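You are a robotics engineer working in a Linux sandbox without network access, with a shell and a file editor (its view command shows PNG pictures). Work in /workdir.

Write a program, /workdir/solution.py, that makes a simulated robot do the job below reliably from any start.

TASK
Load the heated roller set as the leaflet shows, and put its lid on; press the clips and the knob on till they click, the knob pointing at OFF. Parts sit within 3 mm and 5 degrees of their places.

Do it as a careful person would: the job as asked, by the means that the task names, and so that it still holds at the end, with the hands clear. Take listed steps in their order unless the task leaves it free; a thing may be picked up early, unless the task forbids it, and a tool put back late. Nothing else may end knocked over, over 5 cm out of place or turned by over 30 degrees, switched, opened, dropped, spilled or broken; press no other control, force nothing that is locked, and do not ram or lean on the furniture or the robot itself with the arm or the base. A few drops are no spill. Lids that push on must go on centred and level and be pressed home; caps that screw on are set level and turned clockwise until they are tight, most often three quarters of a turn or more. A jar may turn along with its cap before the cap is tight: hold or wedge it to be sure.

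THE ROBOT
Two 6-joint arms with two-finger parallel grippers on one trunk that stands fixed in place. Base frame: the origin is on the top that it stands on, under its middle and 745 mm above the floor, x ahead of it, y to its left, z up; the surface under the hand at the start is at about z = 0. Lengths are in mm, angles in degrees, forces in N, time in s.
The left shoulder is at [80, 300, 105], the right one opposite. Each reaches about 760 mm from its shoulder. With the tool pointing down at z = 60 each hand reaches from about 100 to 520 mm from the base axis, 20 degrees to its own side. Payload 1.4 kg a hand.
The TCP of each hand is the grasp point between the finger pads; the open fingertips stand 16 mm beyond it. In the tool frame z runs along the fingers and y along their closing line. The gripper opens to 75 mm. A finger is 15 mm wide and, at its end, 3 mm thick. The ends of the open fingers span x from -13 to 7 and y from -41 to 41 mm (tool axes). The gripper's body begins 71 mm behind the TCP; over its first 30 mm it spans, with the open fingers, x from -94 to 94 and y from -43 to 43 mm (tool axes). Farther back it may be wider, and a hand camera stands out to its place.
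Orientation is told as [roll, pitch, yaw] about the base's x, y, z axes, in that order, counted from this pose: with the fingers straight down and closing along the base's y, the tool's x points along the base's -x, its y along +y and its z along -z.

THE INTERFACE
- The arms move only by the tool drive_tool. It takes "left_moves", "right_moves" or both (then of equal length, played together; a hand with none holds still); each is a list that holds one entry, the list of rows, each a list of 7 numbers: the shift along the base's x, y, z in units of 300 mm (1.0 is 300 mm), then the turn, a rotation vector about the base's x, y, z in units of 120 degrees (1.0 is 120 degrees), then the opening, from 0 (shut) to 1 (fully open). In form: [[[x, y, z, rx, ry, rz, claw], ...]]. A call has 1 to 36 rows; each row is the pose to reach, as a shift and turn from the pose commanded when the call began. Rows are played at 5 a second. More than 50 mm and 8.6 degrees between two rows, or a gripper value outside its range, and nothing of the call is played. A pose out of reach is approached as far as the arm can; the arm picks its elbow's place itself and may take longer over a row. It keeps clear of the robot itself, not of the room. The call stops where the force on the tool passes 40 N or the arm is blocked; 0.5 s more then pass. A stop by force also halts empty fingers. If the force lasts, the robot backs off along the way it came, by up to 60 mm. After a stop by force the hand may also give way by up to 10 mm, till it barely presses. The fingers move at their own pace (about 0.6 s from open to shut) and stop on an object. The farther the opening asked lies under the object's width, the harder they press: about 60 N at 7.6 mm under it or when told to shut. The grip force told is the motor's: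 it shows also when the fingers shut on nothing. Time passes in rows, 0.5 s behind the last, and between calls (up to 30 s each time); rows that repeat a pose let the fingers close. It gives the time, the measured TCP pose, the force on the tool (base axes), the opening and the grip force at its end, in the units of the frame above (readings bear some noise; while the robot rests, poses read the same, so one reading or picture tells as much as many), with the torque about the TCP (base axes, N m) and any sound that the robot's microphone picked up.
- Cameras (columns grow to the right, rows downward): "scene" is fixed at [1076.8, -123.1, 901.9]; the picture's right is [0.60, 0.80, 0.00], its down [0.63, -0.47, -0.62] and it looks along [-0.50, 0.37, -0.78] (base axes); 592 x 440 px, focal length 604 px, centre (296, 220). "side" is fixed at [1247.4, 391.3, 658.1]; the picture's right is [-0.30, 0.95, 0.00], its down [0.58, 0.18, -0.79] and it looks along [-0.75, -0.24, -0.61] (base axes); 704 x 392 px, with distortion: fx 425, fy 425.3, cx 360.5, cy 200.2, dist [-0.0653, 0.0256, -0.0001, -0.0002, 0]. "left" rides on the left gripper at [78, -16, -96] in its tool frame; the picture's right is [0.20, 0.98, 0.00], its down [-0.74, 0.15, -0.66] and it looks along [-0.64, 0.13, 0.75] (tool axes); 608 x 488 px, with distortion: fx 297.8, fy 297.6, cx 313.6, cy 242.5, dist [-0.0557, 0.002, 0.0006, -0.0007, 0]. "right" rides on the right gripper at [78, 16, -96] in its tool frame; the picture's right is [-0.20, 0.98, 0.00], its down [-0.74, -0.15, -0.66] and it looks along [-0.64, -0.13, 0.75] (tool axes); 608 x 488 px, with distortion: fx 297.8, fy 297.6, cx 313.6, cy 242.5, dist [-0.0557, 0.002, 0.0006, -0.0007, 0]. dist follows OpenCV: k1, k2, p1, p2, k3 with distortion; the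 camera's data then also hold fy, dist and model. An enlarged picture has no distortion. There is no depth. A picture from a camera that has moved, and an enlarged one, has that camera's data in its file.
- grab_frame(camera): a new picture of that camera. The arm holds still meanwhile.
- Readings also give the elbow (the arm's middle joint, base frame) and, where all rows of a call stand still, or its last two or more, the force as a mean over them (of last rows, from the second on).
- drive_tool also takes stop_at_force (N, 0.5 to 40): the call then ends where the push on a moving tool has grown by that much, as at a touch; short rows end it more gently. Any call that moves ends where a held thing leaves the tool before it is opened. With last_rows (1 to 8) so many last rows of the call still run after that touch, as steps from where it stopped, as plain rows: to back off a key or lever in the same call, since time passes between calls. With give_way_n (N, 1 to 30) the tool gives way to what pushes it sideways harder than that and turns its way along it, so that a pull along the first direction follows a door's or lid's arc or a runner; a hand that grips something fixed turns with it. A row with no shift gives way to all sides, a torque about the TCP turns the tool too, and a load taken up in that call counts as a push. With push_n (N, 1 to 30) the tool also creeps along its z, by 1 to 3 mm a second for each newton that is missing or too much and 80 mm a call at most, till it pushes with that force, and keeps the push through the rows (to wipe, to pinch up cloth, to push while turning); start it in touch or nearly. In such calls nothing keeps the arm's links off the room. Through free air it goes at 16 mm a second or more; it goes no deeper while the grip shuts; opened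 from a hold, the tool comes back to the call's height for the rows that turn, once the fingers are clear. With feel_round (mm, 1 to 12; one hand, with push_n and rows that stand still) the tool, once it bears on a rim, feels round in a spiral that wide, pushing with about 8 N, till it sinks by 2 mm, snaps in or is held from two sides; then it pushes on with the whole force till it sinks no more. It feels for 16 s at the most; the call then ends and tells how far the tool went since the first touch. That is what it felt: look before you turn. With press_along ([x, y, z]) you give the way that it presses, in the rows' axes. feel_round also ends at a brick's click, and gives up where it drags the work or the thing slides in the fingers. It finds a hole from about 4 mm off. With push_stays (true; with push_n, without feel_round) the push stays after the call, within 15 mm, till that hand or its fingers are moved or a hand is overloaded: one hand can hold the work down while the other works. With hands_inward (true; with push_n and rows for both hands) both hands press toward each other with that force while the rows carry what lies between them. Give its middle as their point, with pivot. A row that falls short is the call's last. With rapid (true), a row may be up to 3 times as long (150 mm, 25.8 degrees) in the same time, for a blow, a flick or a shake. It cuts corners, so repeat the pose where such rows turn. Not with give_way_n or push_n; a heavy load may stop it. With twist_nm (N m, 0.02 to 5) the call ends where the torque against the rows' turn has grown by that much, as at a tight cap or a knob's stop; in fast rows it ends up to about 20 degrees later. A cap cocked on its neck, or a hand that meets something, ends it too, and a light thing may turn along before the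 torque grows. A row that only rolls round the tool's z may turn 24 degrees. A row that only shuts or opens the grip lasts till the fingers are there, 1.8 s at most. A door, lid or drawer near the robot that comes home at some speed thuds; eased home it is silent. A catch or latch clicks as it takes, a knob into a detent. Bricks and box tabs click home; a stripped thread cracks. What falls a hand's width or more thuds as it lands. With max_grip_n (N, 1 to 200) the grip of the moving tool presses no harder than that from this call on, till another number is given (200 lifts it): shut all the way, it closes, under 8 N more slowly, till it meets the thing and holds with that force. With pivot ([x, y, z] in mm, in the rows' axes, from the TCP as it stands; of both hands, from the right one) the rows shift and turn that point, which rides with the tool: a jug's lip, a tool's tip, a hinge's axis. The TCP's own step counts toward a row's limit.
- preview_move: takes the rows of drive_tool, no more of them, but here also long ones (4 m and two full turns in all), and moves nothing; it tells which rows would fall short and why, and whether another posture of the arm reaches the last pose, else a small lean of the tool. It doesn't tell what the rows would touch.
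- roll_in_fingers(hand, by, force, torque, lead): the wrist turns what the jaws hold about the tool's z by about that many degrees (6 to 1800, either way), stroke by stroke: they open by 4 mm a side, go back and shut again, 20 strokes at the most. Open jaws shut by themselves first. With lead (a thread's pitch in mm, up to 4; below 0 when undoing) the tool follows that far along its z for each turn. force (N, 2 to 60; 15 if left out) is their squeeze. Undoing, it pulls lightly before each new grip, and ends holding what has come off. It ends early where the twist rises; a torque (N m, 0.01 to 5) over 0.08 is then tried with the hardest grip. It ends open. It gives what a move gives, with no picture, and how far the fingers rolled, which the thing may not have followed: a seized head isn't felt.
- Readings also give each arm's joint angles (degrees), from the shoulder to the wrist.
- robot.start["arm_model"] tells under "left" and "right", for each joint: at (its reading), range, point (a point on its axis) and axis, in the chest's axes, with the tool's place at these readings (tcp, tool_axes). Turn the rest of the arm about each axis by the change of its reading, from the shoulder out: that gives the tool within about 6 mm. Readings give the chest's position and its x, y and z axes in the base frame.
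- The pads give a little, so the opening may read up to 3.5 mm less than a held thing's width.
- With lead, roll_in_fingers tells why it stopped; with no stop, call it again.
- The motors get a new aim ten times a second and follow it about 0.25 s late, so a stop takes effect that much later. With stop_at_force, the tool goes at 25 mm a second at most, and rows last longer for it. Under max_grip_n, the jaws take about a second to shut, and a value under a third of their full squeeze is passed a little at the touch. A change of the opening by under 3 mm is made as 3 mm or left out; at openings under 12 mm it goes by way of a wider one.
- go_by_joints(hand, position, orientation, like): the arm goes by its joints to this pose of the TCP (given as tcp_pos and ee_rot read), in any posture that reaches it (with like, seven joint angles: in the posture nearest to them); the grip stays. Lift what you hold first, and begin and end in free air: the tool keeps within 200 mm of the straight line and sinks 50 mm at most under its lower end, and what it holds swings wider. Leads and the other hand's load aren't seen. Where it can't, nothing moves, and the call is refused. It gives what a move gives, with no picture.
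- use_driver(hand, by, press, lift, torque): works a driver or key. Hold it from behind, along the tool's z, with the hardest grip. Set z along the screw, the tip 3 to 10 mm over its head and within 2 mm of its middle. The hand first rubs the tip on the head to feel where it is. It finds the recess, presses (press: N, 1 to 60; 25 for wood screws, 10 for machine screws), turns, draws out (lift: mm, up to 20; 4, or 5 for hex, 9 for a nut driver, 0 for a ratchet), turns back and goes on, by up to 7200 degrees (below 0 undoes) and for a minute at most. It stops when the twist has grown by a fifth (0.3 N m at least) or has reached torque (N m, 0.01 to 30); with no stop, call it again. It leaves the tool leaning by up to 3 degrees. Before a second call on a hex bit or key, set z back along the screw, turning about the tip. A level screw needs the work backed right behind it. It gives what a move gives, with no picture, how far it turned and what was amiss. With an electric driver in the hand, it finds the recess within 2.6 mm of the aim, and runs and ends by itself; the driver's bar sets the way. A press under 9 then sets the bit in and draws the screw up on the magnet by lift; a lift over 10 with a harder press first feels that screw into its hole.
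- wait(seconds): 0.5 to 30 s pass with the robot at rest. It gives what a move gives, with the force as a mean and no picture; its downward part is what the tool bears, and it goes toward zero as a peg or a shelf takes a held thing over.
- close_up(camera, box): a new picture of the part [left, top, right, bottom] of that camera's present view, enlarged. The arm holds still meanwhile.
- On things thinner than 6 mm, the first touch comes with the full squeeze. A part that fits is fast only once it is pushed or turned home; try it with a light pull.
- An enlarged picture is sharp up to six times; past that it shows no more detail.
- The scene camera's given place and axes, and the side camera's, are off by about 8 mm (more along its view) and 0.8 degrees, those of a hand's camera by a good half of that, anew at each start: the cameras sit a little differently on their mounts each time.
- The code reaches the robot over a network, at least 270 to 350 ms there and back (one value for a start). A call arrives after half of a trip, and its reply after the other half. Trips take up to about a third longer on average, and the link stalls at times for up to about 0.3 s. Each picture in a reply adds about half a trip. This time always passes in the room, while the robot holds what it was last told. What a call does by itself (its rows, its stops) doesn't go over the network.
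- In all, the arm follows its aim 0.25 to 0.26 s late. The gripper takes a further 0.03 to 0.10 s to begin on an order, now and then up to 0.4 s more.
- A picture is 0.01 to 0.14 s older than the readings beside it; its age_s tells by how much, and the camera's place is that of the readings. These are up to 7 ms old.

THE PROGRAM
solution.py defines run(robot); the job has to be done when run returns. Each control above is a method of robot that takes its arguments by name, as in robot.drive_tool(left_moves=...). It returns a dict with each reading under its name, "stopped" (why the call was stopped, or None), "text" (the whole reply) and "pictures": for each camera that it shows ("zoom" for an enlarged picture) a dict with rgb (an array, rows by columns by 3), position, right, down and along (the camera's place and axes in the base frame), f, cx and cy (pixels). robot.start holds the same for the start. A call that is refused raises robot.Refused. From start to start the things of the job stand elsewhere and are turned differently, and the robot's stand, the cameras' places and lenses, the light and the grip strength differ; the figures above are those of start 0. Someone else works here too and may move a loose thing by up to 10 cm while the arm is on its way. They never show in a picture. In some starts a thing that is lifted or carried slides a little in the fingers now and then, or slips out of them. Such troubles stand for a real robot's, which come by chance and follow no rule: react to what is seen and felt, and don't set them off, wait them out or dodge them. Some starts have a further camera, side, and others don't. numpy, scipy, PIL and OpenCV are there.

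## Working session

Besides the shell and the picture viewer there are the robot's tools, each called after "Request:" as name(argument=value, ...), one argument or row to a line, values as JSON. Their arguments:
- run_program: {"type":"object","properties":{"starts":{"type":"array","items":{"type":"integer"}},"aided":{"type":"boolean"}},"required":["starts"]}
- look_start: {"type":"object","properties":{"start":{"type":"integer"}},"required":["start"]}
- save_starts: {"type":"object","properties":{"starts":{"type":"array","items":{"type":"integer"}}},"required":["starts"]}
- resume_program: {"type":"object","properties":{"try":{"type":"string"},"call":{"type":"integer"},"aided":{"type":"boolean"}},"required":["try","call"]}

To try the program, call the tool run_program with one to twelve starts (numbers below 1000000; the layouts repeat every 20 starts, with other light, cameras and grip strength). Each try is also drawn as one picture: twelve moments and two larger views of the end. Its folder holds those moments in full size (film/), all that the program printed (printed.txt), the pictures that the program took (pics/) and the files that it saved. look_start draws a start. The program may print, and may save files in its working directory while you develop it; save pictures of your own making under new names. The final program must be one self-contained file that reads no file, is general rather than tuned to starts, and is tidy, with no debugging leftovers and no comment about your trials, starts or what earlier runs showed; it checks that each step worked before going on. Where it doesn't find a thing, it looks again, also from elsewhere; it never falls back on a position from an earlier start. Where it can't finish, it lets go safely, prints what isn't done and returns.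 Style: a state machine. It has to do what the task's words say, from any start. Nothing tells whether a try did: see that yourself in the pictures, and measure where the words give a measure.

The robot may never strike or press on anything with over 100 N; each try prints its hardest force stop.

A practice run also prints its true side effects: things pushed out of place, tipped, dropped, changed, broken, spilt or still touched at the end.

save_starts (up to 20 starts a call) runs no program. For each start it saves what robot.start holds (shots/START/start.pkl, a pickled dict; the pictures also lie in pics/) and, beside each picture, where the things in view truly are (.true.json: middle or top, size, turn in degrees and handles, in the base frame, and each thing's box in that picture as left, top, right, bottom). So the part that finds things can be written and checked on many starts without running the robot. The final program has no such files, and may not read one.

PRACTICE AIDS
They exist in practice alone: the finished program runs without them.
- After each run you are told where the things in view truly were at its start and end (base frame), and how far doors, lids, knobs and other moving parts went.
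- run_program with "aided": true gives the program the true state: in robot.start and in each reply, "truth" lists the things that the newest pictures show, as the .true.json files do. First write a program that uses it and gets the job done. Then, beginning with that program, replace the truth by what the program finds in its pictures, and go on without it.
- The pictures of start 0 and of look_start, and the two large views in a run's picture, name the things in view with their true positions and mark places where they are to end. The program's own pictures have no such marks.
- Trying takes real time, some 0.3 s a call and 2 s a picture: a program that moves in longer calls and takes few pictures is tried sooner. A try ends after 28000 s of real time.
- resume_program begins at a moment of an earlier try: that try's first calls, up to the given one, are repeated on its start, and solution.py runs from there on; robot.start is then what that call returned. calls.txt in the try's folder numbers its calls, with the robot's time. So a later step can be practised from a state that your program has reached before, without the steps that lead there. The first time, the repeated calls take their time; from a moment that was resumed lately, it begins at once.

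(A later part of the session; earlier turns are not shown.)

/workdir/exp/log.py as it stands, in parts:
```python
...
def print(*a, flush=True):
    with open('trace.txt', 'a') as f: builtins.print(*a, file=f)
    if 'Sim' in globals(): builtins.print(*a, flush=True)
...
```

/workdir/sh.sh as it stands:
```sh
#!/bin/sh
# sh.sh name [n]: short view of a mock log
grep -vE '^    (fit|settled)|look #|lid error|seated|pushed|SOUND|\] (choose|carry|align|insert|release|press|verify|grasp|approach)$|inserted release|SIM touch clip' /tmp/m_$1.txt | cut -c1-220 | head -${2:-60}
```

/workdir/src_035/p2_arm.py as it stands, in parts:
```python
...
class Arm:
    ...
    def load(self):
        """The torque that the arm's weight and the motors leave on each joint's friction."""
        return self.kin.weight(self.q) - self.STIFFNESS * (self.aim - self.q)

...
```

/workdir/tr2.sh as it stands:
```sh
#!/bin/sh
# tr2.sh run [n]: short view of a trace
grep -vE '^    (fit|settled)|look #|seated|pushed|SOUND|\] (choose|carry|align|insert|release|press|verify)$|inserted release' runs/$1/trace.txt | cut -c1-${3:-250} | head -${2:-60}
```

```bash
cd /workdir && ./tr2.sh 035_start7 45 200 | tail -32; sed -n 1,133p src/p2_arm.py
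```

```text
[35 106s] search
STOPPED 36 stopped in row 4 (left hand): the force on the tool passed its limit at 40 N (the readings are from after the stop); the commanded pose is now the measured one
search: the arm was stopped: stopped in row 4 (left hand): the force on the tool passed its limit at 40 N (the readings are from after the stop); the commanded pose is now the measured one
[36 108s] recover
[38 111s] search
found [('Clip', array([473., 250.,  26.]), False), ('Clip', array([659., 246.,  25.]), False), ('Clip', array([592., 248.,  26.]), False), ('Clip', array([536., 250.,  28.]), False)]
[42 120s] approach
[48 133s] grasp
[50 137s] hook
pinch [276.   39.4   8.4] [  6.8  71.7  22.7  15.6  64.4 -12.6] lack 131.1
hook [-37.1  94.6   0. ]
[59 165s] hook
pinch [247.6 120.5   8. ] [ 5.  62.6 42.  -1.6 86.4 -2.2] lack 0.0
[61 170s] set_down
[69 189s] approach
[71 194s] approach
[76 203s] grasp
[91 231s] approach
[98 248s] grasp
[111 273s] approach
[117 287s] grasp
[133 316s] approach
[135 322s] approach
[140 332s] grasp
[158 366s] approach
[163 377s] grasp
[181 410s] approach
[188 426s] grasp
inserted align [12.8 -6.1 56.7]
[207 462s] approach
[212 476s] grasp
[229 509s] approach


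class Interrupted(Exception):
    """A step did not go as planned; the state machine decides what comes next."""


class HeaterLost(Interrupted):
    """The heater is not where it was."""


class Arm:
    """Drives the soft joints, adding to each aim what friction will take off it.

    All joint angles here are readings, not true angles.
    """

    STIFFNESS = np.radians([80, 80, 80, 10, 10, 10])
    FRICTION = np.array([[0.6, 0.25, 0.05, 1.0, 1.1, 0.8], [0.6, 0.75, 0.5, 1.0, 1.1, 0.8]])
    FRICTION_PER_LOAD = np.array([0, 0.13, 0.15, 0.2, 0.2, 0.2])
    SCATTER = np.array([0.07, 0.2, 0.35, 0.25, 0.12, 0.13])
    LAG_ROWS = np.array([0.3, 0.3, 0.3, 0.7, 0.7, 0.7])
    MAX_OPENING = 75.0

    def __init__(self, robot):
        self.robot = robot
        self.kin = Kinematics(robot.start)
        self.friction = self.FRICTION.copy()
        self.opening, self.payload = self.MAX_OPENING, 0.0
        self.clicked = False
        self.read(robot.start)
        self.aim = self.q
        self.aim_known = False

    def read(self, reply):
        self.width = reply["left_gripper_width"]
        self.force = np.array(reply["left_contact_force"])
        self.reply = reply
        self.clicked |= any(word in str(reply.get("heard")) for word in ("snap", "click"))
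        rough = np.array(reply["left_joint angles"])[self.kin.USED]
        self.q = self.sharpen(rough, reply["left_tcp_pos"], self.kin.pose(rough)[1], 1.0)

    def sharpen(self, q, place, axes, trust):
        """Joint angles near q that fit a reported tool pose."""
        for _ in range(2):
            now, now_axes = self.kin.pose(q)
            scale = np.repeat([0.3, 1 / trust], 3)
            jacobian = self.kin.jacobian(q) * scale[:, None]
            miss = np.r_[place - now, spin_of(axes @ now_axes.T)] * scale
            q = q + np.linalg.solve(jacobian.T @ jacobian + 0.3 * np.eye(6), jacobian.T @ miss)
        return q

    def strides(self, path, shift):
        """The length of each step of a joint path in rows that shift the tool so far at most."""
        places, axes = self.kin.pose(path)
        swings = norm(spin_of(axes[1:] @ np.swapaxes(axes[:-1], 1, 2)))
        return np.maximum(norm(np.diff(places, axis=0)) / shift, swings / 7.2)

    def send(self, aims):
        """Plays joint aims as rows; returns why the arm was stopped, if it was."""
        rows = [self.aim]
        for aim in np.clip(aims, *self.kin.limits.T):
            parts = int(10.6 * self.strides(np.linspace(rows[-1], aim, 13), 42).max()) + 1
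            rows += list(np.linspace(rows[-1], aim, parts + 1)[1:])
        for first in range(1, len(rows), 36):
            chunk = np.array(rows[first:first + 36])
            origin, origin_axes = self.kin.pose(self.aim)
            places, axes = self.kin.pose(chunk)
            table = np.c_[(places - origin) / 300, spin_of(axes @ origin_axes.T) / 120,
                          np.full(len(chunk), min(self.opening / self.MAX_OPENING, 1))]
            self.read(self.robot.drive_tool(left_moves=[table.tolist()]))
            self.aim = chunk[-1]
            if self.reply["stopped"] or "out of reach" in self.reply["text"]:
                self.aim, self.aim_known = self.q, False
                return self.reply["stopped"] or "a pose was out of reach"
        return None

    def anchor(self, q):
        """Goes to q by an absolute order, after which the aim is known again."""
        place, axes = self.kin.pose(q)
        angles = Rotation.from_matrix(axes @ turn(1, 180)).as_euler("xyz", degrees=True)
        self.read(self.robot.go_by_joints(hand="left", position=place.tolist(),
                                          orientation=angles.tolist()))
        self.aim, self.aim_known = q, True

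    def load(self):
        """The torque that the arm's weight and the motors leave on each joint's friction."""
        return self.kin.weight(self.q) - self.STIFFNESS * (self.aim - self.q)

    def offsets(self, q, ways, push):
        """What to add to the aim for joints to slide their ways (0: to rest) and to push."""
        grown = self.FRICTION_PER_LOAD * abs(self.kin.weight(q))
        rising, falling = self.friction[0] + grown, self.friction[1] + grown
        points, lines, place, _ = self.kin.chain(q)
        torque = np.cross(lines, place[..., None, :] - points) @ (push + self.payload * Z) / 1000
        return (rising - falling) / 2 + ways * (rising + falling) / 2 + torque / self.STIFFNESS

    def follow(self, path, push=0 * Z, learn=False):
        """Follows joint angles, one row each, and comes to rest with the joints unstrained.

        In free air it may learn from how far each joint fell short.
        """
        path = np.vstack([self.q, path])
        steps = np.diff(path, axis=0)
        way, run, ways = np.zeros(6), np.zeros(6), []
        for step in steps:
            run = np.where(step * run > 0, run + step, step)
            way = np.where(abs(run) > 0.05, np.sign(run), way)
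            ways.append(way)
        leads = self.LAG_ROWS * (steps[1:] + steps[:-1]) / 2
        rows = np.vstack([path[0], path[1:-1] + leads, [path[-1]] * 4])
        ways = np.array([ways[0], *ways, way, way, 0 * way])
        stopped = self.send(rows + self.offsets(rows, ways, push))
        if learn and not stopped:
            joints = np.flatnonzero(abs(run) > (0.05 if len(steps) == 1 else 1))
            short = np.clip((path[-1] - self.q) * way, -0.6, 0.6)
            stuck = (self.q - path[0]) * way < 0.04
            gain = np.where(stuck, 1, 0.35 if len(steps) == 1 else 0.15)
            self.friction[(way[joints] < 0).astype(int), joints] += (gain * short)[joints]
            self.friction = np.clip(self.friction, self.FRICTION - 0.7, self.FRICTION + 0.9)
        return stopped

    def paced(self, path, speed, ease=False):
        """Resamples a dense joint path into rows, at a tool speed in mm a row."""
        total = np.r_[0, np.cumsum(self.strides(path, speed) + 1e-6)]
        shares = np.ones(int(np.ceil(total[-1] + ease)))
        if ease:
            shares[-2:] = [0.65, 0.3][-len(shares):]
        marks = np.cumsum(shares) / shares.sum() * total[-1]
        return np.stack([np.interp(marks, total, joint) for joint in path.T], -1)

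    def grip(self, opening):
        self.opening = float(np.clip(opening, 0, self.MAX_OPENING))
        self.send([self.aim])
```

```bash
cd /workdir && cat src/p6_pilot.py; cat exp/log.py | head -60
```

```text
class Hand(Pose):
    """The gripper's shape in tool axes, and its true pose."""

    # Sections through a finger: z, least x, greatest x, thickness.
    FINGER = np.array([[16, -5, 5, 3], [11, -9, 6, 4], [6, -13, 6.5, 5.2], [-4, -22, 8, 7.7],
                       [-15, -31, 9.5, 10.5], [-28, -41, 11, 14], [-42, -52, 13, 17.5],
                       [-62, -90, 16, 23]])
    TIP = 16.0
    LENS, CAMERA = np.array([-0.64, 0.13, 0.75]), np.array([86, -17.5, -105])

    def finger(self, opening, side):
        return np.array([[[x, side * (opening / 2 + y), z] for y in (0, thickness)
                          for x in np.linspace(least, most, 4)]
                         for z, least, most, thickness in self.FINGER])

    def outlines(self, opening):
        """Convex bodies that hide the scene from the hand's camera."""
        fingers = [self.finger(opening, side) for side in (-1, 1)]
        body = np.array(list(product((-90, 18), (-62, 62), (-60, -90))))
        pieces = [finger[span] for finger in fingers for span in (slice(0, 4), slice(3, 8))]
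        return [self.world(piece.reshape(-1, 3)) for piece in pieces + [body]]

    def spheres(self, opening):
        """Middles, radii, and how much a millimetre of room counts at each."""
        fingers = np.concatenate([self.finger(opening, side) for side in (-1, 1)], 1)
        body = product(np.linspace(-90, 12, 5), np.linspace(-40, 40, 5), (-70, -100))
        cube = np.array(list(product((-11, 0, 11), repeat=3))) @ turn(1, -40).T
        stalk = np.linspace([-5, 0, -125], self.CAMERA, 7)
        groups = [(fingers[:5].reshape(-1, 3), 0, 4), (fingers[5:].reshape(-1, 3), 0, 1),
                  (list(body), 4, 1), (self.CAMERA + cube, 4, 1), (stalk, 7, 1),
                  ([[-44, 0, -125]], 32, 1), ([[-44, 0, -166]], 36, 1)]
        return np.array([[*middle, radius, worth] for middles, radius, worth in groups
                         for middle in middles])


class Pilot:
    """Moves the hand among the things in true poses, and looks at them."""

    ROOM_WANTED = 15.0
    JOINT_SETS = np.array(list(product((0, 1), repeat=6)))

    def __init__(self, robot):
        self.robot, self.arm, self.hand, self.heater = robot, Arm(robot), Hand(), Heater()
        self.kin = self.arm.kin
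        self.calibration = Calibration(self.kin, robot.start, self.heater)
        self.bench = Thing([box((-500, 1500), (-900, 900), (-100, MAT)),
                            box((-200, 75), (-300, 300), (0, 110)), cylinder(0, 0, 55, (0, 900)),
                            cylinder(*self.kin.base[:2], 76, (0, 150))])
        self.leaflet = Thing([box((-185, 260), (-400, -120), (0, 110)),
                              box((-185, 260), (-400, -160), (110, 350))])
        self.leaflet.attach(self.heater)
        self.things = []
        self.sync()

    @property
    def held(self):
        return [thing for thing in self.things if thing.carrier is self.hand]

    def sync(self):
        """Brings the hand and all that is carried up to date."""
        self.hand.move_to(self.calibration.tool(self.arm.q, self.arm.load()))
        for thing in self.things + [self.leaflet]:
            if thing.carrier:
                thing.move_to(thing.carrier @ thing.hold)

    def picture(self, point=None, half=0):
        """The whole view of the hand's camera, or so many mm round a point, enlarged."""
        lens = self.robot.start["pictures"]["left"]
        size = np.array(lens["rgb"].shape[1::-1])
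        middle = span = size / 2
        if half:
            x, y, depth = self.calibration.camera(self.hand).local(point)
            span = span * np.clip(lens["f"] * half / depth / span[1], 0.2, 1)
            middle = np.array([lens["cx"], lens["cy"]]) + lens["f"] * np.array([x, y]) / depth
            middle = np.clip(middle, span, size - span)
        frame = np.r_[middle - span, middle + span].astype(int).tolist()
        picture = self.robot.close_up(camera="left", box=frame)["pictures"]["zoom"]
        self.arm.q = self.arm.sharpen(self.arm.q, *self.calibration.reported_tool(picture), 0.05)
        view = View(picture, self.arm.q, self.arm.load(), self.arm.width)
        self.calibration.travel(view.q)
        self.place_view(view)
        return view

    def place_view(self, view):
        self.calibration.place_view(view)
        self.sync()
        view.mask(self.hand.outlines(view.width))

    def look(self):
        """Takes a picture and, where it shows the heater, corrects the calibration by it."""
        view, calibration = self.picture(), self.calibration
        view.heater_due = len(landmarks(self.heater, view, self.things)[0]) > 70
        view.heater_seen = calibration.update(view, self.things, widest=8)
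        if view.heater_due and not view.heater_seen:
            view.heater_seen = self.refit(view, 4, farthest=10)
        self.place_view(view)
        return view

    def refit(self, view, doubt, farthest=np.inf):
        """Fits the heater anew, as if it might have shifted by some mm; tells whether it fits."""
        calibration = self.calibration
        state, cov, before = calibration.x.copy(), calibration.cov.copy(), self.heater.place
        calibration.doubt_heater(doubt)
        fits = calibration.update(view, self.things, align_colours(calibration, view, self.things))
        fits = fits and norm(self.heater.place - before) < farthest
        if not fits:
            calibration.x, calibration.cov = state, cov
        self.place_view(view)
        return fits

    def shape(self, q, opening, loaded):
        """The spheres of the hand, the forearm and, if loaded, what is held, at joint angles."""
        spheres = self.hand.spheres(opening)
        for thing in self.held if loaded else []:
            skin = thing.hold.world(thing.skin)
            spheres = np.vstack([spheres, np.c_[skin, np.tile([0, 1.5], (len(skin), 1))]])
        tool = self.calibration.tool(q)
        middles = tool.place[:, None] + spheres[:, :3] @ np.swapaxes(tool.axes, 1, 2)
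        joints, lines = self.kin.chain(q)[:2]
        motor = joints[:, 4:5] + 45 * lines[:, 4:5]
        forearm = np.linspace(joints[:, 3], joints[:, 2], 4, axis=1)
        return (np.concatenate([middles, motor, forearm], 1),
                np.r_[spheres[:, 3], 34, 42, 36, 36, 45], np.r_[spheres[:, 4], np.ones(5)])

    def room(self, q, opening=None, loaded=True, without=()):
        """How far the hand keeps from everything at each row of joint angles, 30 at the most."""
        opening = self.arm.width if opening is None else opening
        middles, radii, worth = self.shape(q, opening, loaded)
        shoulder, elbow = np.moveaxis(self.kin.chain(q)[0][:, None, 1:3], 2, 0)
        along = ((middles - shoulder) * (elbow - shoulder)).sum(-1) / self.kin.links[0] ** 2
        gaps = norm(middles - shoulder - np.clip(along, 0, 1)[..., None] * (elbow - shoulder)) - 35
        gaps[:, -4:] = 80
        for thing in [self.bench, self.leaflet] + self.things:
            if thing.carrier is not self.hand and thing not in without:
                local = thing.local(middles)
                outside = np.maximum(thing.bounds[0] - local, local - thing.bounds[1]).max(-1)
                near = outside < radii + 30 / worth
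                gaps[near] = np.minimum(gaps[near], distances(local[near], thing.solids))
        return np.minimum(((gaps - radii) * worth).min(1), 30)

    def ease(self, q):
        """How comfortable postures are: nothing for a straight wrist and a bent elbow."""
        return -(0.05 * abs(q[..., 4] - 90) + 0.03 * abs(q[..., 5])
                 + 0.5 * np.maximum(0, 48 - q[..., 2]))

    def rate(self, poses, rise, opening, loaded=False):
        """Scores poses that the hand comes down to from a rise above; below 0 is no good."""
        (low, short), (high, high_short) = (self.calibration.solve(poses + up * Z)
                                            for up in (0, rise))
        fine = (np.maximum(short, high_short) < 0.1) & (np.minimum(low, high)[..., 2] > 34)
        scores = np.full(fine.shape, -100.0)
        if fine.any():
            room = np.minimum(*(self.room(q[fine], opening, loaded) for q in (low, high)))
            comfort = np.minimum(self.ease(low[fine]), self.ease(high[fine]))
            scores[fine] = np.where(room > 4, np.minimum(room, 22) + 30 + comfort, room - 5)
        return scores

    def drive(self, rows, push=0 * Z, learn=False):
        stopped = self.arm.follow(rows, push, learn)
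        self.sync()
        if stopped:
            raise Interrupted(f"the arm was stopped: {stopped}")

    def raised(self, q, level):
        """A path up from q, till the hand and what it holds are above a level.

        It is straight, though the hand tilts where the wrist bends no farther. Where that
        is out of reach, the arm rises by its shoulder.
        """
        middles, radii, _ = self.shape(q[None], self.arm.width, True)
        rises = np.linspace(0, max(0, level - (middles[0, :, 2] - radii).min()), 8)[:, None]
        line = self.calibration.tool(q) + rises * Z
        tilted = self.calibration.tool(self.calibration.solve(line)[0]).axes
        path = self.calibration.solve(Pose(line.place, tilted))[0]
        return path if path[-1, 2] > 26 else q - rises / 10 * SHOULDER

    def rise(self, level, speed=14):
        self.drive(self.arm.paced(self.raised(self.arm.q, level), speed))

    def is_clear(self, path):
        """Whether a path has the room wanted, or gains it quickly from its ends."""
        room = self.room(path)
        gone = np.r_[0, np.cumsum(norm(np.diff(self.kin.pose(path)[0], axis=0)))]
        wanted = np.minimum(np.minimum(room[0] + 0.4 * gone, room[-1] + 0.4 * (gone[-1] - gone)),
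                            self.ROOM_WANTED)
        return (room > wanted - 1).all()

    def route(self, goal):
        """The rows of a clear way to joint angles: up as far as needed, across, and down.

        With a load the soft arm dips as it starts, so it goes higher and more slowly.
        """
        levels, pace = ((165, 135, 95, 0), 0.45) if self.arm.payload else ((0, 65, 95, 135, 175), 1)
        ends = self.kin.pose(np.array([self.arm.q, goal]))[1]
        halfway = Rotation.from_matrix(ends).mean().as_matrix()
        homes = self.calibration.solve(Pose(self.kin.base + [[270, -90, 250], [310, -70, 250]],
                                            [halfway, hand_axes(-13, 35)]))[0]
        for detour, level in product(([], [homes[0]], [homes[1]]), levels):
            up, down = self.raised(self.arm.q, level), self.raised(goal, level)[::-1]
            stops = [up[-1], *detour, down[0]]
            across = np.vstack([np.linspace(a, b, int(abs(b - a).max() / 3) + 3)
                                for a, b in zip(stops, stops[1:])])
            upright = all(self.room(leg).min() > min(self.room(leg[[end]])[0], 5) - 2
                          for leg, end in ((up, 0), (down, -1)))
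            if upright and self.is_clear(across):
                return [self.arm.paced(leg, pace * speed, ease=True)
                        for leg, speed in ((up, 25), (across, 40), (down, 22))
                        if abs(leg[-1] - leg[0]).max() > 0.3] + [goal]
        return None

    def travel(self, goal):
        if not self.arm.aim_known:
            self.rise(135)
            self.arm.anchor(self.arm.q)
        rows = self.route(goal)
        if rows is None:
            raise Interrupted("there is no clear way")
        self.drive(np.vstack(rows), learn=not self.arm.payload)

    def go(self, pose):
        self.travel(self.calibration.solve(pose)[0])

    def slide(self, pose, speed=12, push=0 * Z):
        """Goes straight to a pose."""
        now, shares = self.calibration.tool(self.arm.q), np.linspace(0, 1, 8)[:, None]
        swings = Rotation.from_rotvec(shares * spin_of(pose.axes @ now.axes.T), degrees=True)
        line = Pose(now.place + shares * (pose.place - now.place), swings.as_matrix() @ now.axes)
        self.drive(self.arm.paced(self.calibration.solve(line)[0], speed, ease=True), push)

    def settle(self, pose, point=0 * Z, within=0.6, tries=5, lever=0.35, height=0.35):
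        """Brings a point on the tool to its place for a pose, by as few joints as will do.

        Gives by how much it is still off.
        """
        care = np.array([1, 1, height, 0.35, 0.35, lever])

        def miss(now):
            return care * np.r_[pose.world(point) - now.world(point),
                                spin_of(pose.axes @ now.axes.T)]

        for used in range(tries + 1):
            off = norm(miss(self.hand)[[0, 1, 2, 5]])
            if off < within * (1 + 0.15 * used) or used == tries:
                return off
            now = self.calibration.tool(self.arm.q)
            true = self.arm.q + self.calibration.joint_error(self.kin.weight(self.arm.q))
            moves = care[:, None] * self.kin.jacobian(true, now.world(point))
            moves = moves * self.JOINT_SETS[:, None]
            back = np.swapaxes(moves, 1, 2)
            steps = np.linalg.solve(back @ moves + 0.1 * np.eye(6), back @ miss(now)[:, None])
            scatter = norm(norm(back) * self.arm.SCATTER)
            costs = (norm(miss(now) - (moves @ steps)[..., 0]) ** 2 + 0.3 * scatter ** 2
                     + 0.1 * norm(steps[..., 0]) ** 2)
            self.drive([self.arm.q + steps[costs[1:].argmin() + 1, :, 0]], learn=tries > 1)

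    def drag(self, shift):
        """Draws what the fingers hold over the bench, pulling as hard as it takes."""
        start, way, force = self.hand + 0, shift / norm(shift), 9.0
        for _ in range(16):
            gone = (self.hand.place - start.place) @ way
            step = min(10, norm(shift) - gone)
            if step < 2.5 or force > 26:
                break
            self.slide(start + (gone + step) * way, speed=4, push=force * way)
            force += 0.3 * (gone + step - (self.hand.place - start.place) @ way)
        self.drive([self.arm.q])

    def sink(self):
        """Goes down till what is held rests on something."""
        start = self.hand + 0
        for depth in range(10, int(start.place[2]), 10):
            self.slide(start + -depth * Z, speed=6)
            if self.hand.place[2] > start.place[2] - depth + 7:
                break

    def grip(self, opening):
        self.arm.grip(opening)
        self.sync()

    def look_at(self, target, heading, lean, distance=230):
        """Looks at a point, as nearly from a heading, lean and distance as reach and room allow."""
        changes = np.array(list(product(range(-60, 61, 15), range(-24, 41, 8), (-40, 0, 40, 90))))
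        axes = hand_axes(heading + changes[:, 0], lean + changes[:, 1])
        sight = turn(1, 20) @ self.hand.LENS
        spots = self.calibration.mount_place + (distance + changes[:, 2:]) * sight
        q, short = self.calibration.solve(Pose(target - (axes @ spots[..., None])[..., 0], axes))
        costs = norm(changes / [20, 8, 45]) + np.maximum(34 - q[:, 2], 0) / 5
        order = [i for i in np.argsort(costs) if short[i] < 0.1]
        for first in range(0, len(order), 30):
            batch = q[order[first:first + 30]]
            roomy = batch[self.room(batch) > 22]
            if len(roomy):
                self.travel(roomy[0])
                break
        return self.look()


import pickle, time, traceback, io, os, glob
np.set_printoptions(precision=1, suppress=True, linewidth=200, legacy='1.25')
RESUME = None
import builtins
def print(*a, flush=True):
    with open('trace.txt', 'a') as f: builtins.print(*a, file=f)
    if 'Sim' in globals(): builtins.print(*a, flush=True)
class Logged:
    def __init__(s, robot, first=0):
        s.r = robot; s.start = robot.start; s.Refused = robot.Refused; s.time = 0; s.states = {}
        s.log = [dict(call='none')] * first + [dict({k: v for k, v in robot.start.items() if k != 'pictures'}, call='start')]
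    def __getattr__(s, name):
        def call(**k):
            r = getattr(s.r, name)(**k)
            d = {a: b for a, b in r.items() if a != 'pictures'}; d['call'] = name; d['args'] = k
            s.log.append(d); s.time = r.get('time', s.time)
            if r.get('stopped'): print('STOPPED', len(s.log) - 1, r['stopped'])
            if r.get('heard'): print('SOUND', len(s.log) - 1, r['heard'])
            return r
        return call
    def save(s): pickle.dump(s.log, open('log.pkl', 'wb')); pickle.dump(s.states, open('states.pkl', 'wb'))
class Pick(pickle.Pickler):
    def persistent_id(s, o):
        if isinstance(o, Logged): return 'robot'
        if isinstance(o, type) and globals().get(o.__name__) is o and o.__module__ == Loader.__module__: return o.__name__
def freeze(o):
    b = io.BytesIO(); Pick(b).dump(o); return b.getvalue()
def thaw(b, robot):
    u = pickle.Unpickler(io.BytesIO(b)); u.persistent_load = lambda k: robot if k == 'robot' else globals()[k]; return u.load()
QUIET = ('grasp', 'release', 'insert', 'approach')
def traced(robot, cls):
    import inspect
    for name in [n for n, f in vars(cls).items() if n in STATES]:
        def wrapped(self, f=getattr(cls, name), name=name):
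            k = len(robot.log) - 1; robot.states[k, name] = freeze(self)
            print('[%d %.0fs] %s' % (k, robot.time, name), flush=True); return f(self)
        wrapped.__name__ = name; setattr(cls, name, wrapped)
STATES = 'examine push_heater make_room tell_ends find_heater calibrate search choose pull_heater stretch hook approach grasp set_down carry align insert release verify recover press check_lid withdraw put_down'.split()
TROUBLES = []
_int = Interrupted.__init__
def init_(self, why): TROUBLES.append(why[:44]); _int(self, why)
Interrupted.__init__ = init_
_attempt = Loader.attempt
def attempt(self, state):
    def inner():
        try: return state()
        except Interrupted: raise
        except Exception as e: TROUBLES.append('EXC ' + repr(e)[:60]); print(traceback.format_exc()); raise
    inner.__name__ = state.__name__
    return _attempt(self, inner)
Loader.attempt = attempt
_fit = Part.fit
def fit(self, view, *a, **k):
    b = self.place.copy(); r = _fit(self, view, *a, **k)
    if self.carrier or (r[0] < .6 and r[1] > .35 and self in a[0]): print('    fit', self.name, self.place, '%.2f %.2f' % r, 'moved', self.place - b)
    return r
Part.fit = fit
_look = Pilot.look
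```

```bash
cd /workdir && cat > /tmp/q1.py <<'EOF'
import pickle,sys
L=pickle.load(open('/workdir/runs/%s/log.pkl'%sys.argv[1],'rb'))
for k in range(int(sys.argv[2]),int(sys.argv[3])+1):
    d=L[k]
    if 'left_tcp_pos' in d: print(k,d['call'],d['time'],d['left_tcp_pos'],d['left_ee_rot'],'F',d['left_contact_force'],'q',d['left_joint angles'],'w',d['left_gripper_width'],(d.get('stopped') or '')[:50], len(d['args']['left_moves'][0]) if d['call']=='drive_tool' else '')
EOF
python3 /tmp/q1.py 035_start7 26 41; echo; python3 /tmp/q1.py 035_start0 231 240
```

```text
27 drive_tool 90.1 [247.3, 237.2, 149.0] [4.8, -0.2, -90.5] F [-0.4, 0.9, -1.6] q [31.5, -16.0, 0.0, 113.0, 78.8, 92.3, -59.1] w 75.0  10
29 drive_tool 96.3 [599.8, 272.8, 80.4] [1.7, -22.5, -0.1] F [-1.5, 1.0, -4.5] q [3.5, 63.3, 0.0, 18.3, 76.0, 93.0, 3.2] w 0.0  20
30 drive_tool 97.9 [595.7, 273.9, 69.7] [1.9, -21.4, -0.1] F [-15.0, 0.6, -5.9] q [3.5, 60.1, 0.0, 26.9, 71.8, 93.2, 3.2] w 0.0 stopped in row 3 (left hand): the force on the too 6
31 drive_tool 99.4 [583.9, 274.5, 43.4] [2.2, -16.6, -0.2] F [13.1, -1.4, 0.9] q [3.5, 61.6, 0.0, 29.4, 72.5, 93.2, 3.2] w 41.6 stopped in row 2 (left hand): the force on the too 10
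32 drive_tool 100.5 [593.2, 274.0, 57.5] [2.0, -19.9, -0.1] F [5.8, -0.6, 2.0] q [3.5, 60.4, 0.0, 28.9, 70.9, 93.1, 3.2] w 48.6  1
33 drive_tool 102.8 [591.5, 274.6, 114.2] [1.7, -25.2, 0.0] F [5.8, -1.0, 0.7] q [3.5, 54.8, 0.0, 27.2, 72.9, 93.2, 3.2] w 48.6 stopped in row 8 (left hand): the force on the too 11
34 drive_tool 104.0 [595.6, 274.0, 115.6] [1.6, -26.1, 0.0] F [12.1, -0.6, 2.7] q [3.5, 55.3, 0.0, 26.3, 72.4, 93.2, 3.2] w 54.6  1
35 drive_tool 106.4 [598.0, 274.0, 186.4] [1.0, -35.5, 0.4] F [-8.1, -0.1, -3.2] q [3.5, 48.4, 0.0, 25.1, 71.1, 93.2, 3.2] w 54.6  7
36 drive_tool 108.0 [592.4, 274.3, 165.6] [1.3, -31.8, 0.2] F [12.0, -0.6, 2.7] q [3.5, 49.1, 0.0, 27.5, 71.7, 93.2, 3.2] w 54.6 stopped in row 4 (left hand): the force on the too 5
37 drive_tool 109.3 [594.3, 273.9, 173.0] [1.2, -33.1, 0.2] F [11.4, -0.4, 3.9] q [3.5, 48.9, 0.0, 26.5, 71.6, 93.2, 3.2] w 60.6  1
38 drive_tool 111.3 [591.7, 273.9, 180.8] [1.1, -33.5, 0.2] F [-4.7, 0.0, -5.4] q [3.6, 48.6, 0.0, 25.2, 72.8, 93.2, 3.2] w 60.6  5
39 drive_tool 113.2 [591.2, 273.7, 184.1] [1.1, -34.0, 0.2] F [-25.3, 0.9, -18.7] q [3.6, 47.7, 0.0, 26.2, 72.1, 93.3, 3.2] w 60.6  5
40 go_by_joints 114.3 [588.4, 274.0, 158.0] [1.4, -30.0, 0.1] F [13.2, -0.3, 3.1] q [3.6, 50.0, 0.0, 27.1, 73.1, 93.3, 3.2] w 60.6  
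41 drive_tool 119.6 [331.9, 266.7, 147.9] [4.1, -7.8, -101.1] F [0.0, 0.1, 0.0] q [11.4, -3.3, 0.0, 101.7, 77.4, 82.2, -89.2] w 60.6  22

232 drive_tool 595.3 [349.6, 56.9, 65.2] [-0.4, 23.3, -123.5] F [-0.7, 0.7, -1.1] q [55.0, 34.5, 0.0, 80.4, 74.4, 111.4, -66.6] w 40.7  31
234 drive_tool 597.9 [349.6, 57.2, 64.5] [-0.2, 23.2, -123.0] F [-1.3, 1.8, 1.4] q [55.0, 34.6, 0.0, 80.4, 74.3, 111.4, -66.2] w 40.7  5
235 drive_tool 599.8 [350.3, 56.7, 64.0] [0.0, 23.6, -122.7] F [-2.8, 4.8, 0.6] q [55.1, 34.9, 0.0, 80.2, 74.3, 111.7, -65.8] w 40.7  5
236 drive_tool 601.7 [348.6, 56.3, 62.4] [-0.1, 22.8, -122.0] F [-2.6, 2.8, 1.2] q [55.0, 35.0, 0.0, 80.2, 74.3, 110.9, -65.3] w 40.7  5
237 drive_tool 603.3 [351.1, 52.4, 57.3] [1.5, 22.7, -121.9] F [-0.7, 1.5, -1.3] q [55.2, 34.8, 0.0, 81.5, 71.7, 111.4, -65.5] w 40.7 stopped in row 4 (left hand): the arm was blocked; 8
238 drive_tool 604.4 [351.0, 52.3, 57.3] [1.5, 22.7, -121.9] F [-1.6, 2.8, -1.7] q [55.2, 34.8, 0.0, 81.4, 71.7, 111.4, -65.5] w 46.9  1
239 drive_tool 607.5 [353.5, 52.4, 154.9] [11.4, 18.5, -118.4] F [1.6, -2.3, 0.5] q [55.0, 24.5, 0.0, 73.8, 79.4, 111.6, -65.7] w 46.9  11
240 drive_tool 609.4 [354.3, 51.3, 154.1] [10.8, 18.8, -118.6] F [0.4, -1.0, -0.1] q [55.0, 25.5, 0.0, 72.5, 80.3, 111.5, -65.7] w 46.9  5
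```

```bash
cd /workdir && ./sh.sh h1 45; echo; echo ======; ./sh.sh h2 70
```

```text
[0 0s] find_heater
[4 7s] calibrate
[18 32s] search
[32 59s] pull_heater
   SIM touch heater [581. 112.   0.] -5.9 call 35
   SIM touch heater [581. 112.   0.] -5.1 call 36
   SIM touch heater [581. 112.   0.] -6.3 call 36
   SIM touch heater [581. 112.   0.] -5.2 call 37
   SIM touch heater [581. 112.   0.] -2.4 call 38
   SIM grasp large roller [-235.  140.    9.] side -0.3 lean 28 heading -28
[52 99s] hook
pinch [295.5  39.9   9.7] [11.  78.4 22.7 -6.  90.9  1.8] lack 129.9
hook [-46.5  93.    0. ]
   SIM touch roller on lid top -2.7
[59 121s] hook
pinch [261.7 128.6   9.4] [ 3.3 63.3 43.3 -1.4 84.8  0.2] lack 0.0
[61 125s] set_down
   SIM released large roller off [-87.6  96.7 -45.4] tilt 0.2 yaw 19.0 t 134
   SIM grasp large roller [-205.6  168.7    9. ] side -0.5 lean 56 heading -33
   SIM released large roller off [ 0.1  0.9 15.5] tilt 0.3 yaw 29.2 t 167
   SIM grasp large roller [-301.   74.    9.] side -0.7 lean 48 heading 11
   SIM released large roller off [ 0.3 -0.5 16.1] tilt 0.9 yaw -41.6 t 196
   SIM grasp large roller [-235.  -58.    9.] side 0.2 lean 36 heading 9
   SIM released large roller off [-0.7 -0.3 14.7] tilt 0.5 yaw -32.4 t 226
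   SIM grasp large roller [-367.    8.    9.] side -0.6 lean 28 heading -68
   SIM released large roller off [ 26.4 -13.6  15.8] tilt 0.4 yaw 34.3 t 257
verify: the large roller is not on its seat
[141 272s] recover
[143 275s] search
search: no large roller was found
[165 317s] recover
[167 320s] search
search: no large roller was found
[185 361s] recover
[187 364s] search
search: no large roller was found
[207 405s] recover
[209 408s] search
search: no large roller was found
[227 444s] recover
[229 447s] search
search: no large roller was found
[247 487s] recover
[249 491s] search
search: no large roller was found

======
[0 0s] find_heater
[4 7s] calibrate
[18 31s] search
[30 55s] pull_heater
   SIM touch heater [572. 133.   0.] -5.6 call 33
   SIM touch heater [572. 133.   0.] -4.4 call 34
   SIM touch heater [572. 133.   0.] -5.2 call 35
   SIM touch heater [572. 133.   0.] -3.7 call 36
pull_heater: the heater is not where it was
[41 78s] find_heater
[43 81s] recover
[45 85s] search
[47 88s] pull_heater
   SIM touch heater [572. 133.   0.] -5.4 call 50
   SIM touch heater [572. 133.   0.] -4.2 call 51
   SIM touch heater [572. 133.   0.] -5.5 call 51
   SIM touch heater [572. 133.   0.] -5.2 call 52
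   SIM touch heater [572. 133.   0.] -4.0 call 53
pull_heater: the heater is not where it was
[58 110s] find_heater
[60 113s] recover
[62 116s] search
   SIM grasp large roller [-226.  119.    9.] side -0.9 lean 28 heading -32
[71 133s] hook
pinch [253.6  18.9   9.3] [10.9 71.  22.8 21.4 90.9  1.9] lack 139.6
hook [-13.9 115.1   0. ]
   SIM touch roller on lid top -0.4
   SIM touch roller on lid top -3.2
   SIM touch roller on lid top -0.0
[78 155s] hook
pinch [243.6 127.5   9.2] [ 3.  70.6 34.6 -6.  90.9  1.8] lack 12.6
hook [ -3.2 -55.    0. ]
[85 177s] hook
pinch [240.3  79.6   9.2] [ 1.  74.6 26.  -0.5 65.5 -2.1] lack 26.3
hook [ 0.  54.4  0. ]
   SIM touch roller on lid top -0.2
[92 198s] hook
pinch [239.6 126.8   9.3] [ 1.7 70.3 33.1 -2.3 84.6  0.6] lack 9.1
hook [  0. -55.   0.]
   SIM touch roller on lid top -2.4
   SIM touch roller on lid top -0.4
[99 219s] hook
pinch [239.6  78.    9.2] [ 1.1 74.1 27.  -1.  65.5 -2.1] lack 25.6
hook [ 0. 56.  0.]
   SIM touch roller on lid top -4.6
   SIM touch roller on lid top -0.5
   SIM touch roller on lid top -1.3
   SIM touch roller on lid top -2.6
   SIM touch roller on lid top -2.5
[106 240s] hook
pinch [240.  128.4   9.2] [ 1.6 70.5 32.8 -2.1 84.6  0.6] lack 9.4
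hook [  0. -55.   0.]
   SIM touch roller on lid top -0.9
   SIM touch roller on lid top -1.7
   SIM touch roller on lid top -1.0
[113 260s] set_down
   SIM released large roller off [-80.   42.1 -46. ] tilt 0.4 yaw 21.1 t 270
   SIM grasp large roller [-198.   114.1    9. ] side -0.2 lean 20 heading -10
[126 286s] set_down
   SIM released large roller off [-99.7  76.6 -45.6] tilt 0.3 yaw 22.4 t 293
   SIM grasp large roller [-217.7  148.6    9. ] side -0.3 lean 20 heading -16
[139 309s] set_down
   SIM released large roller off [-79.1  42.3 -45.6] tilt 0.2 yaw 28.5 t 316
   SIM grasp large roller [-197.1  114.3    9. ] side -0.1 lean 20 heading -17
[152 332s] set_down
   SIM released large roller off [-118.9   76.3  -45.1] tilt 0.2 yaw 35.5 t 339
   SIM grasp large roller [-358.  -13.    9.] side -0.7 lean 20 heading -46
[165 356s] set_down
   SIM released large roller off [-79.5  42.9 -45. ] tilt 0.3 yaw 35.1 t 365
   SIM grasp large roller [-236.9  148.3    9. ] side -0.3 lean 20 heading -9
```

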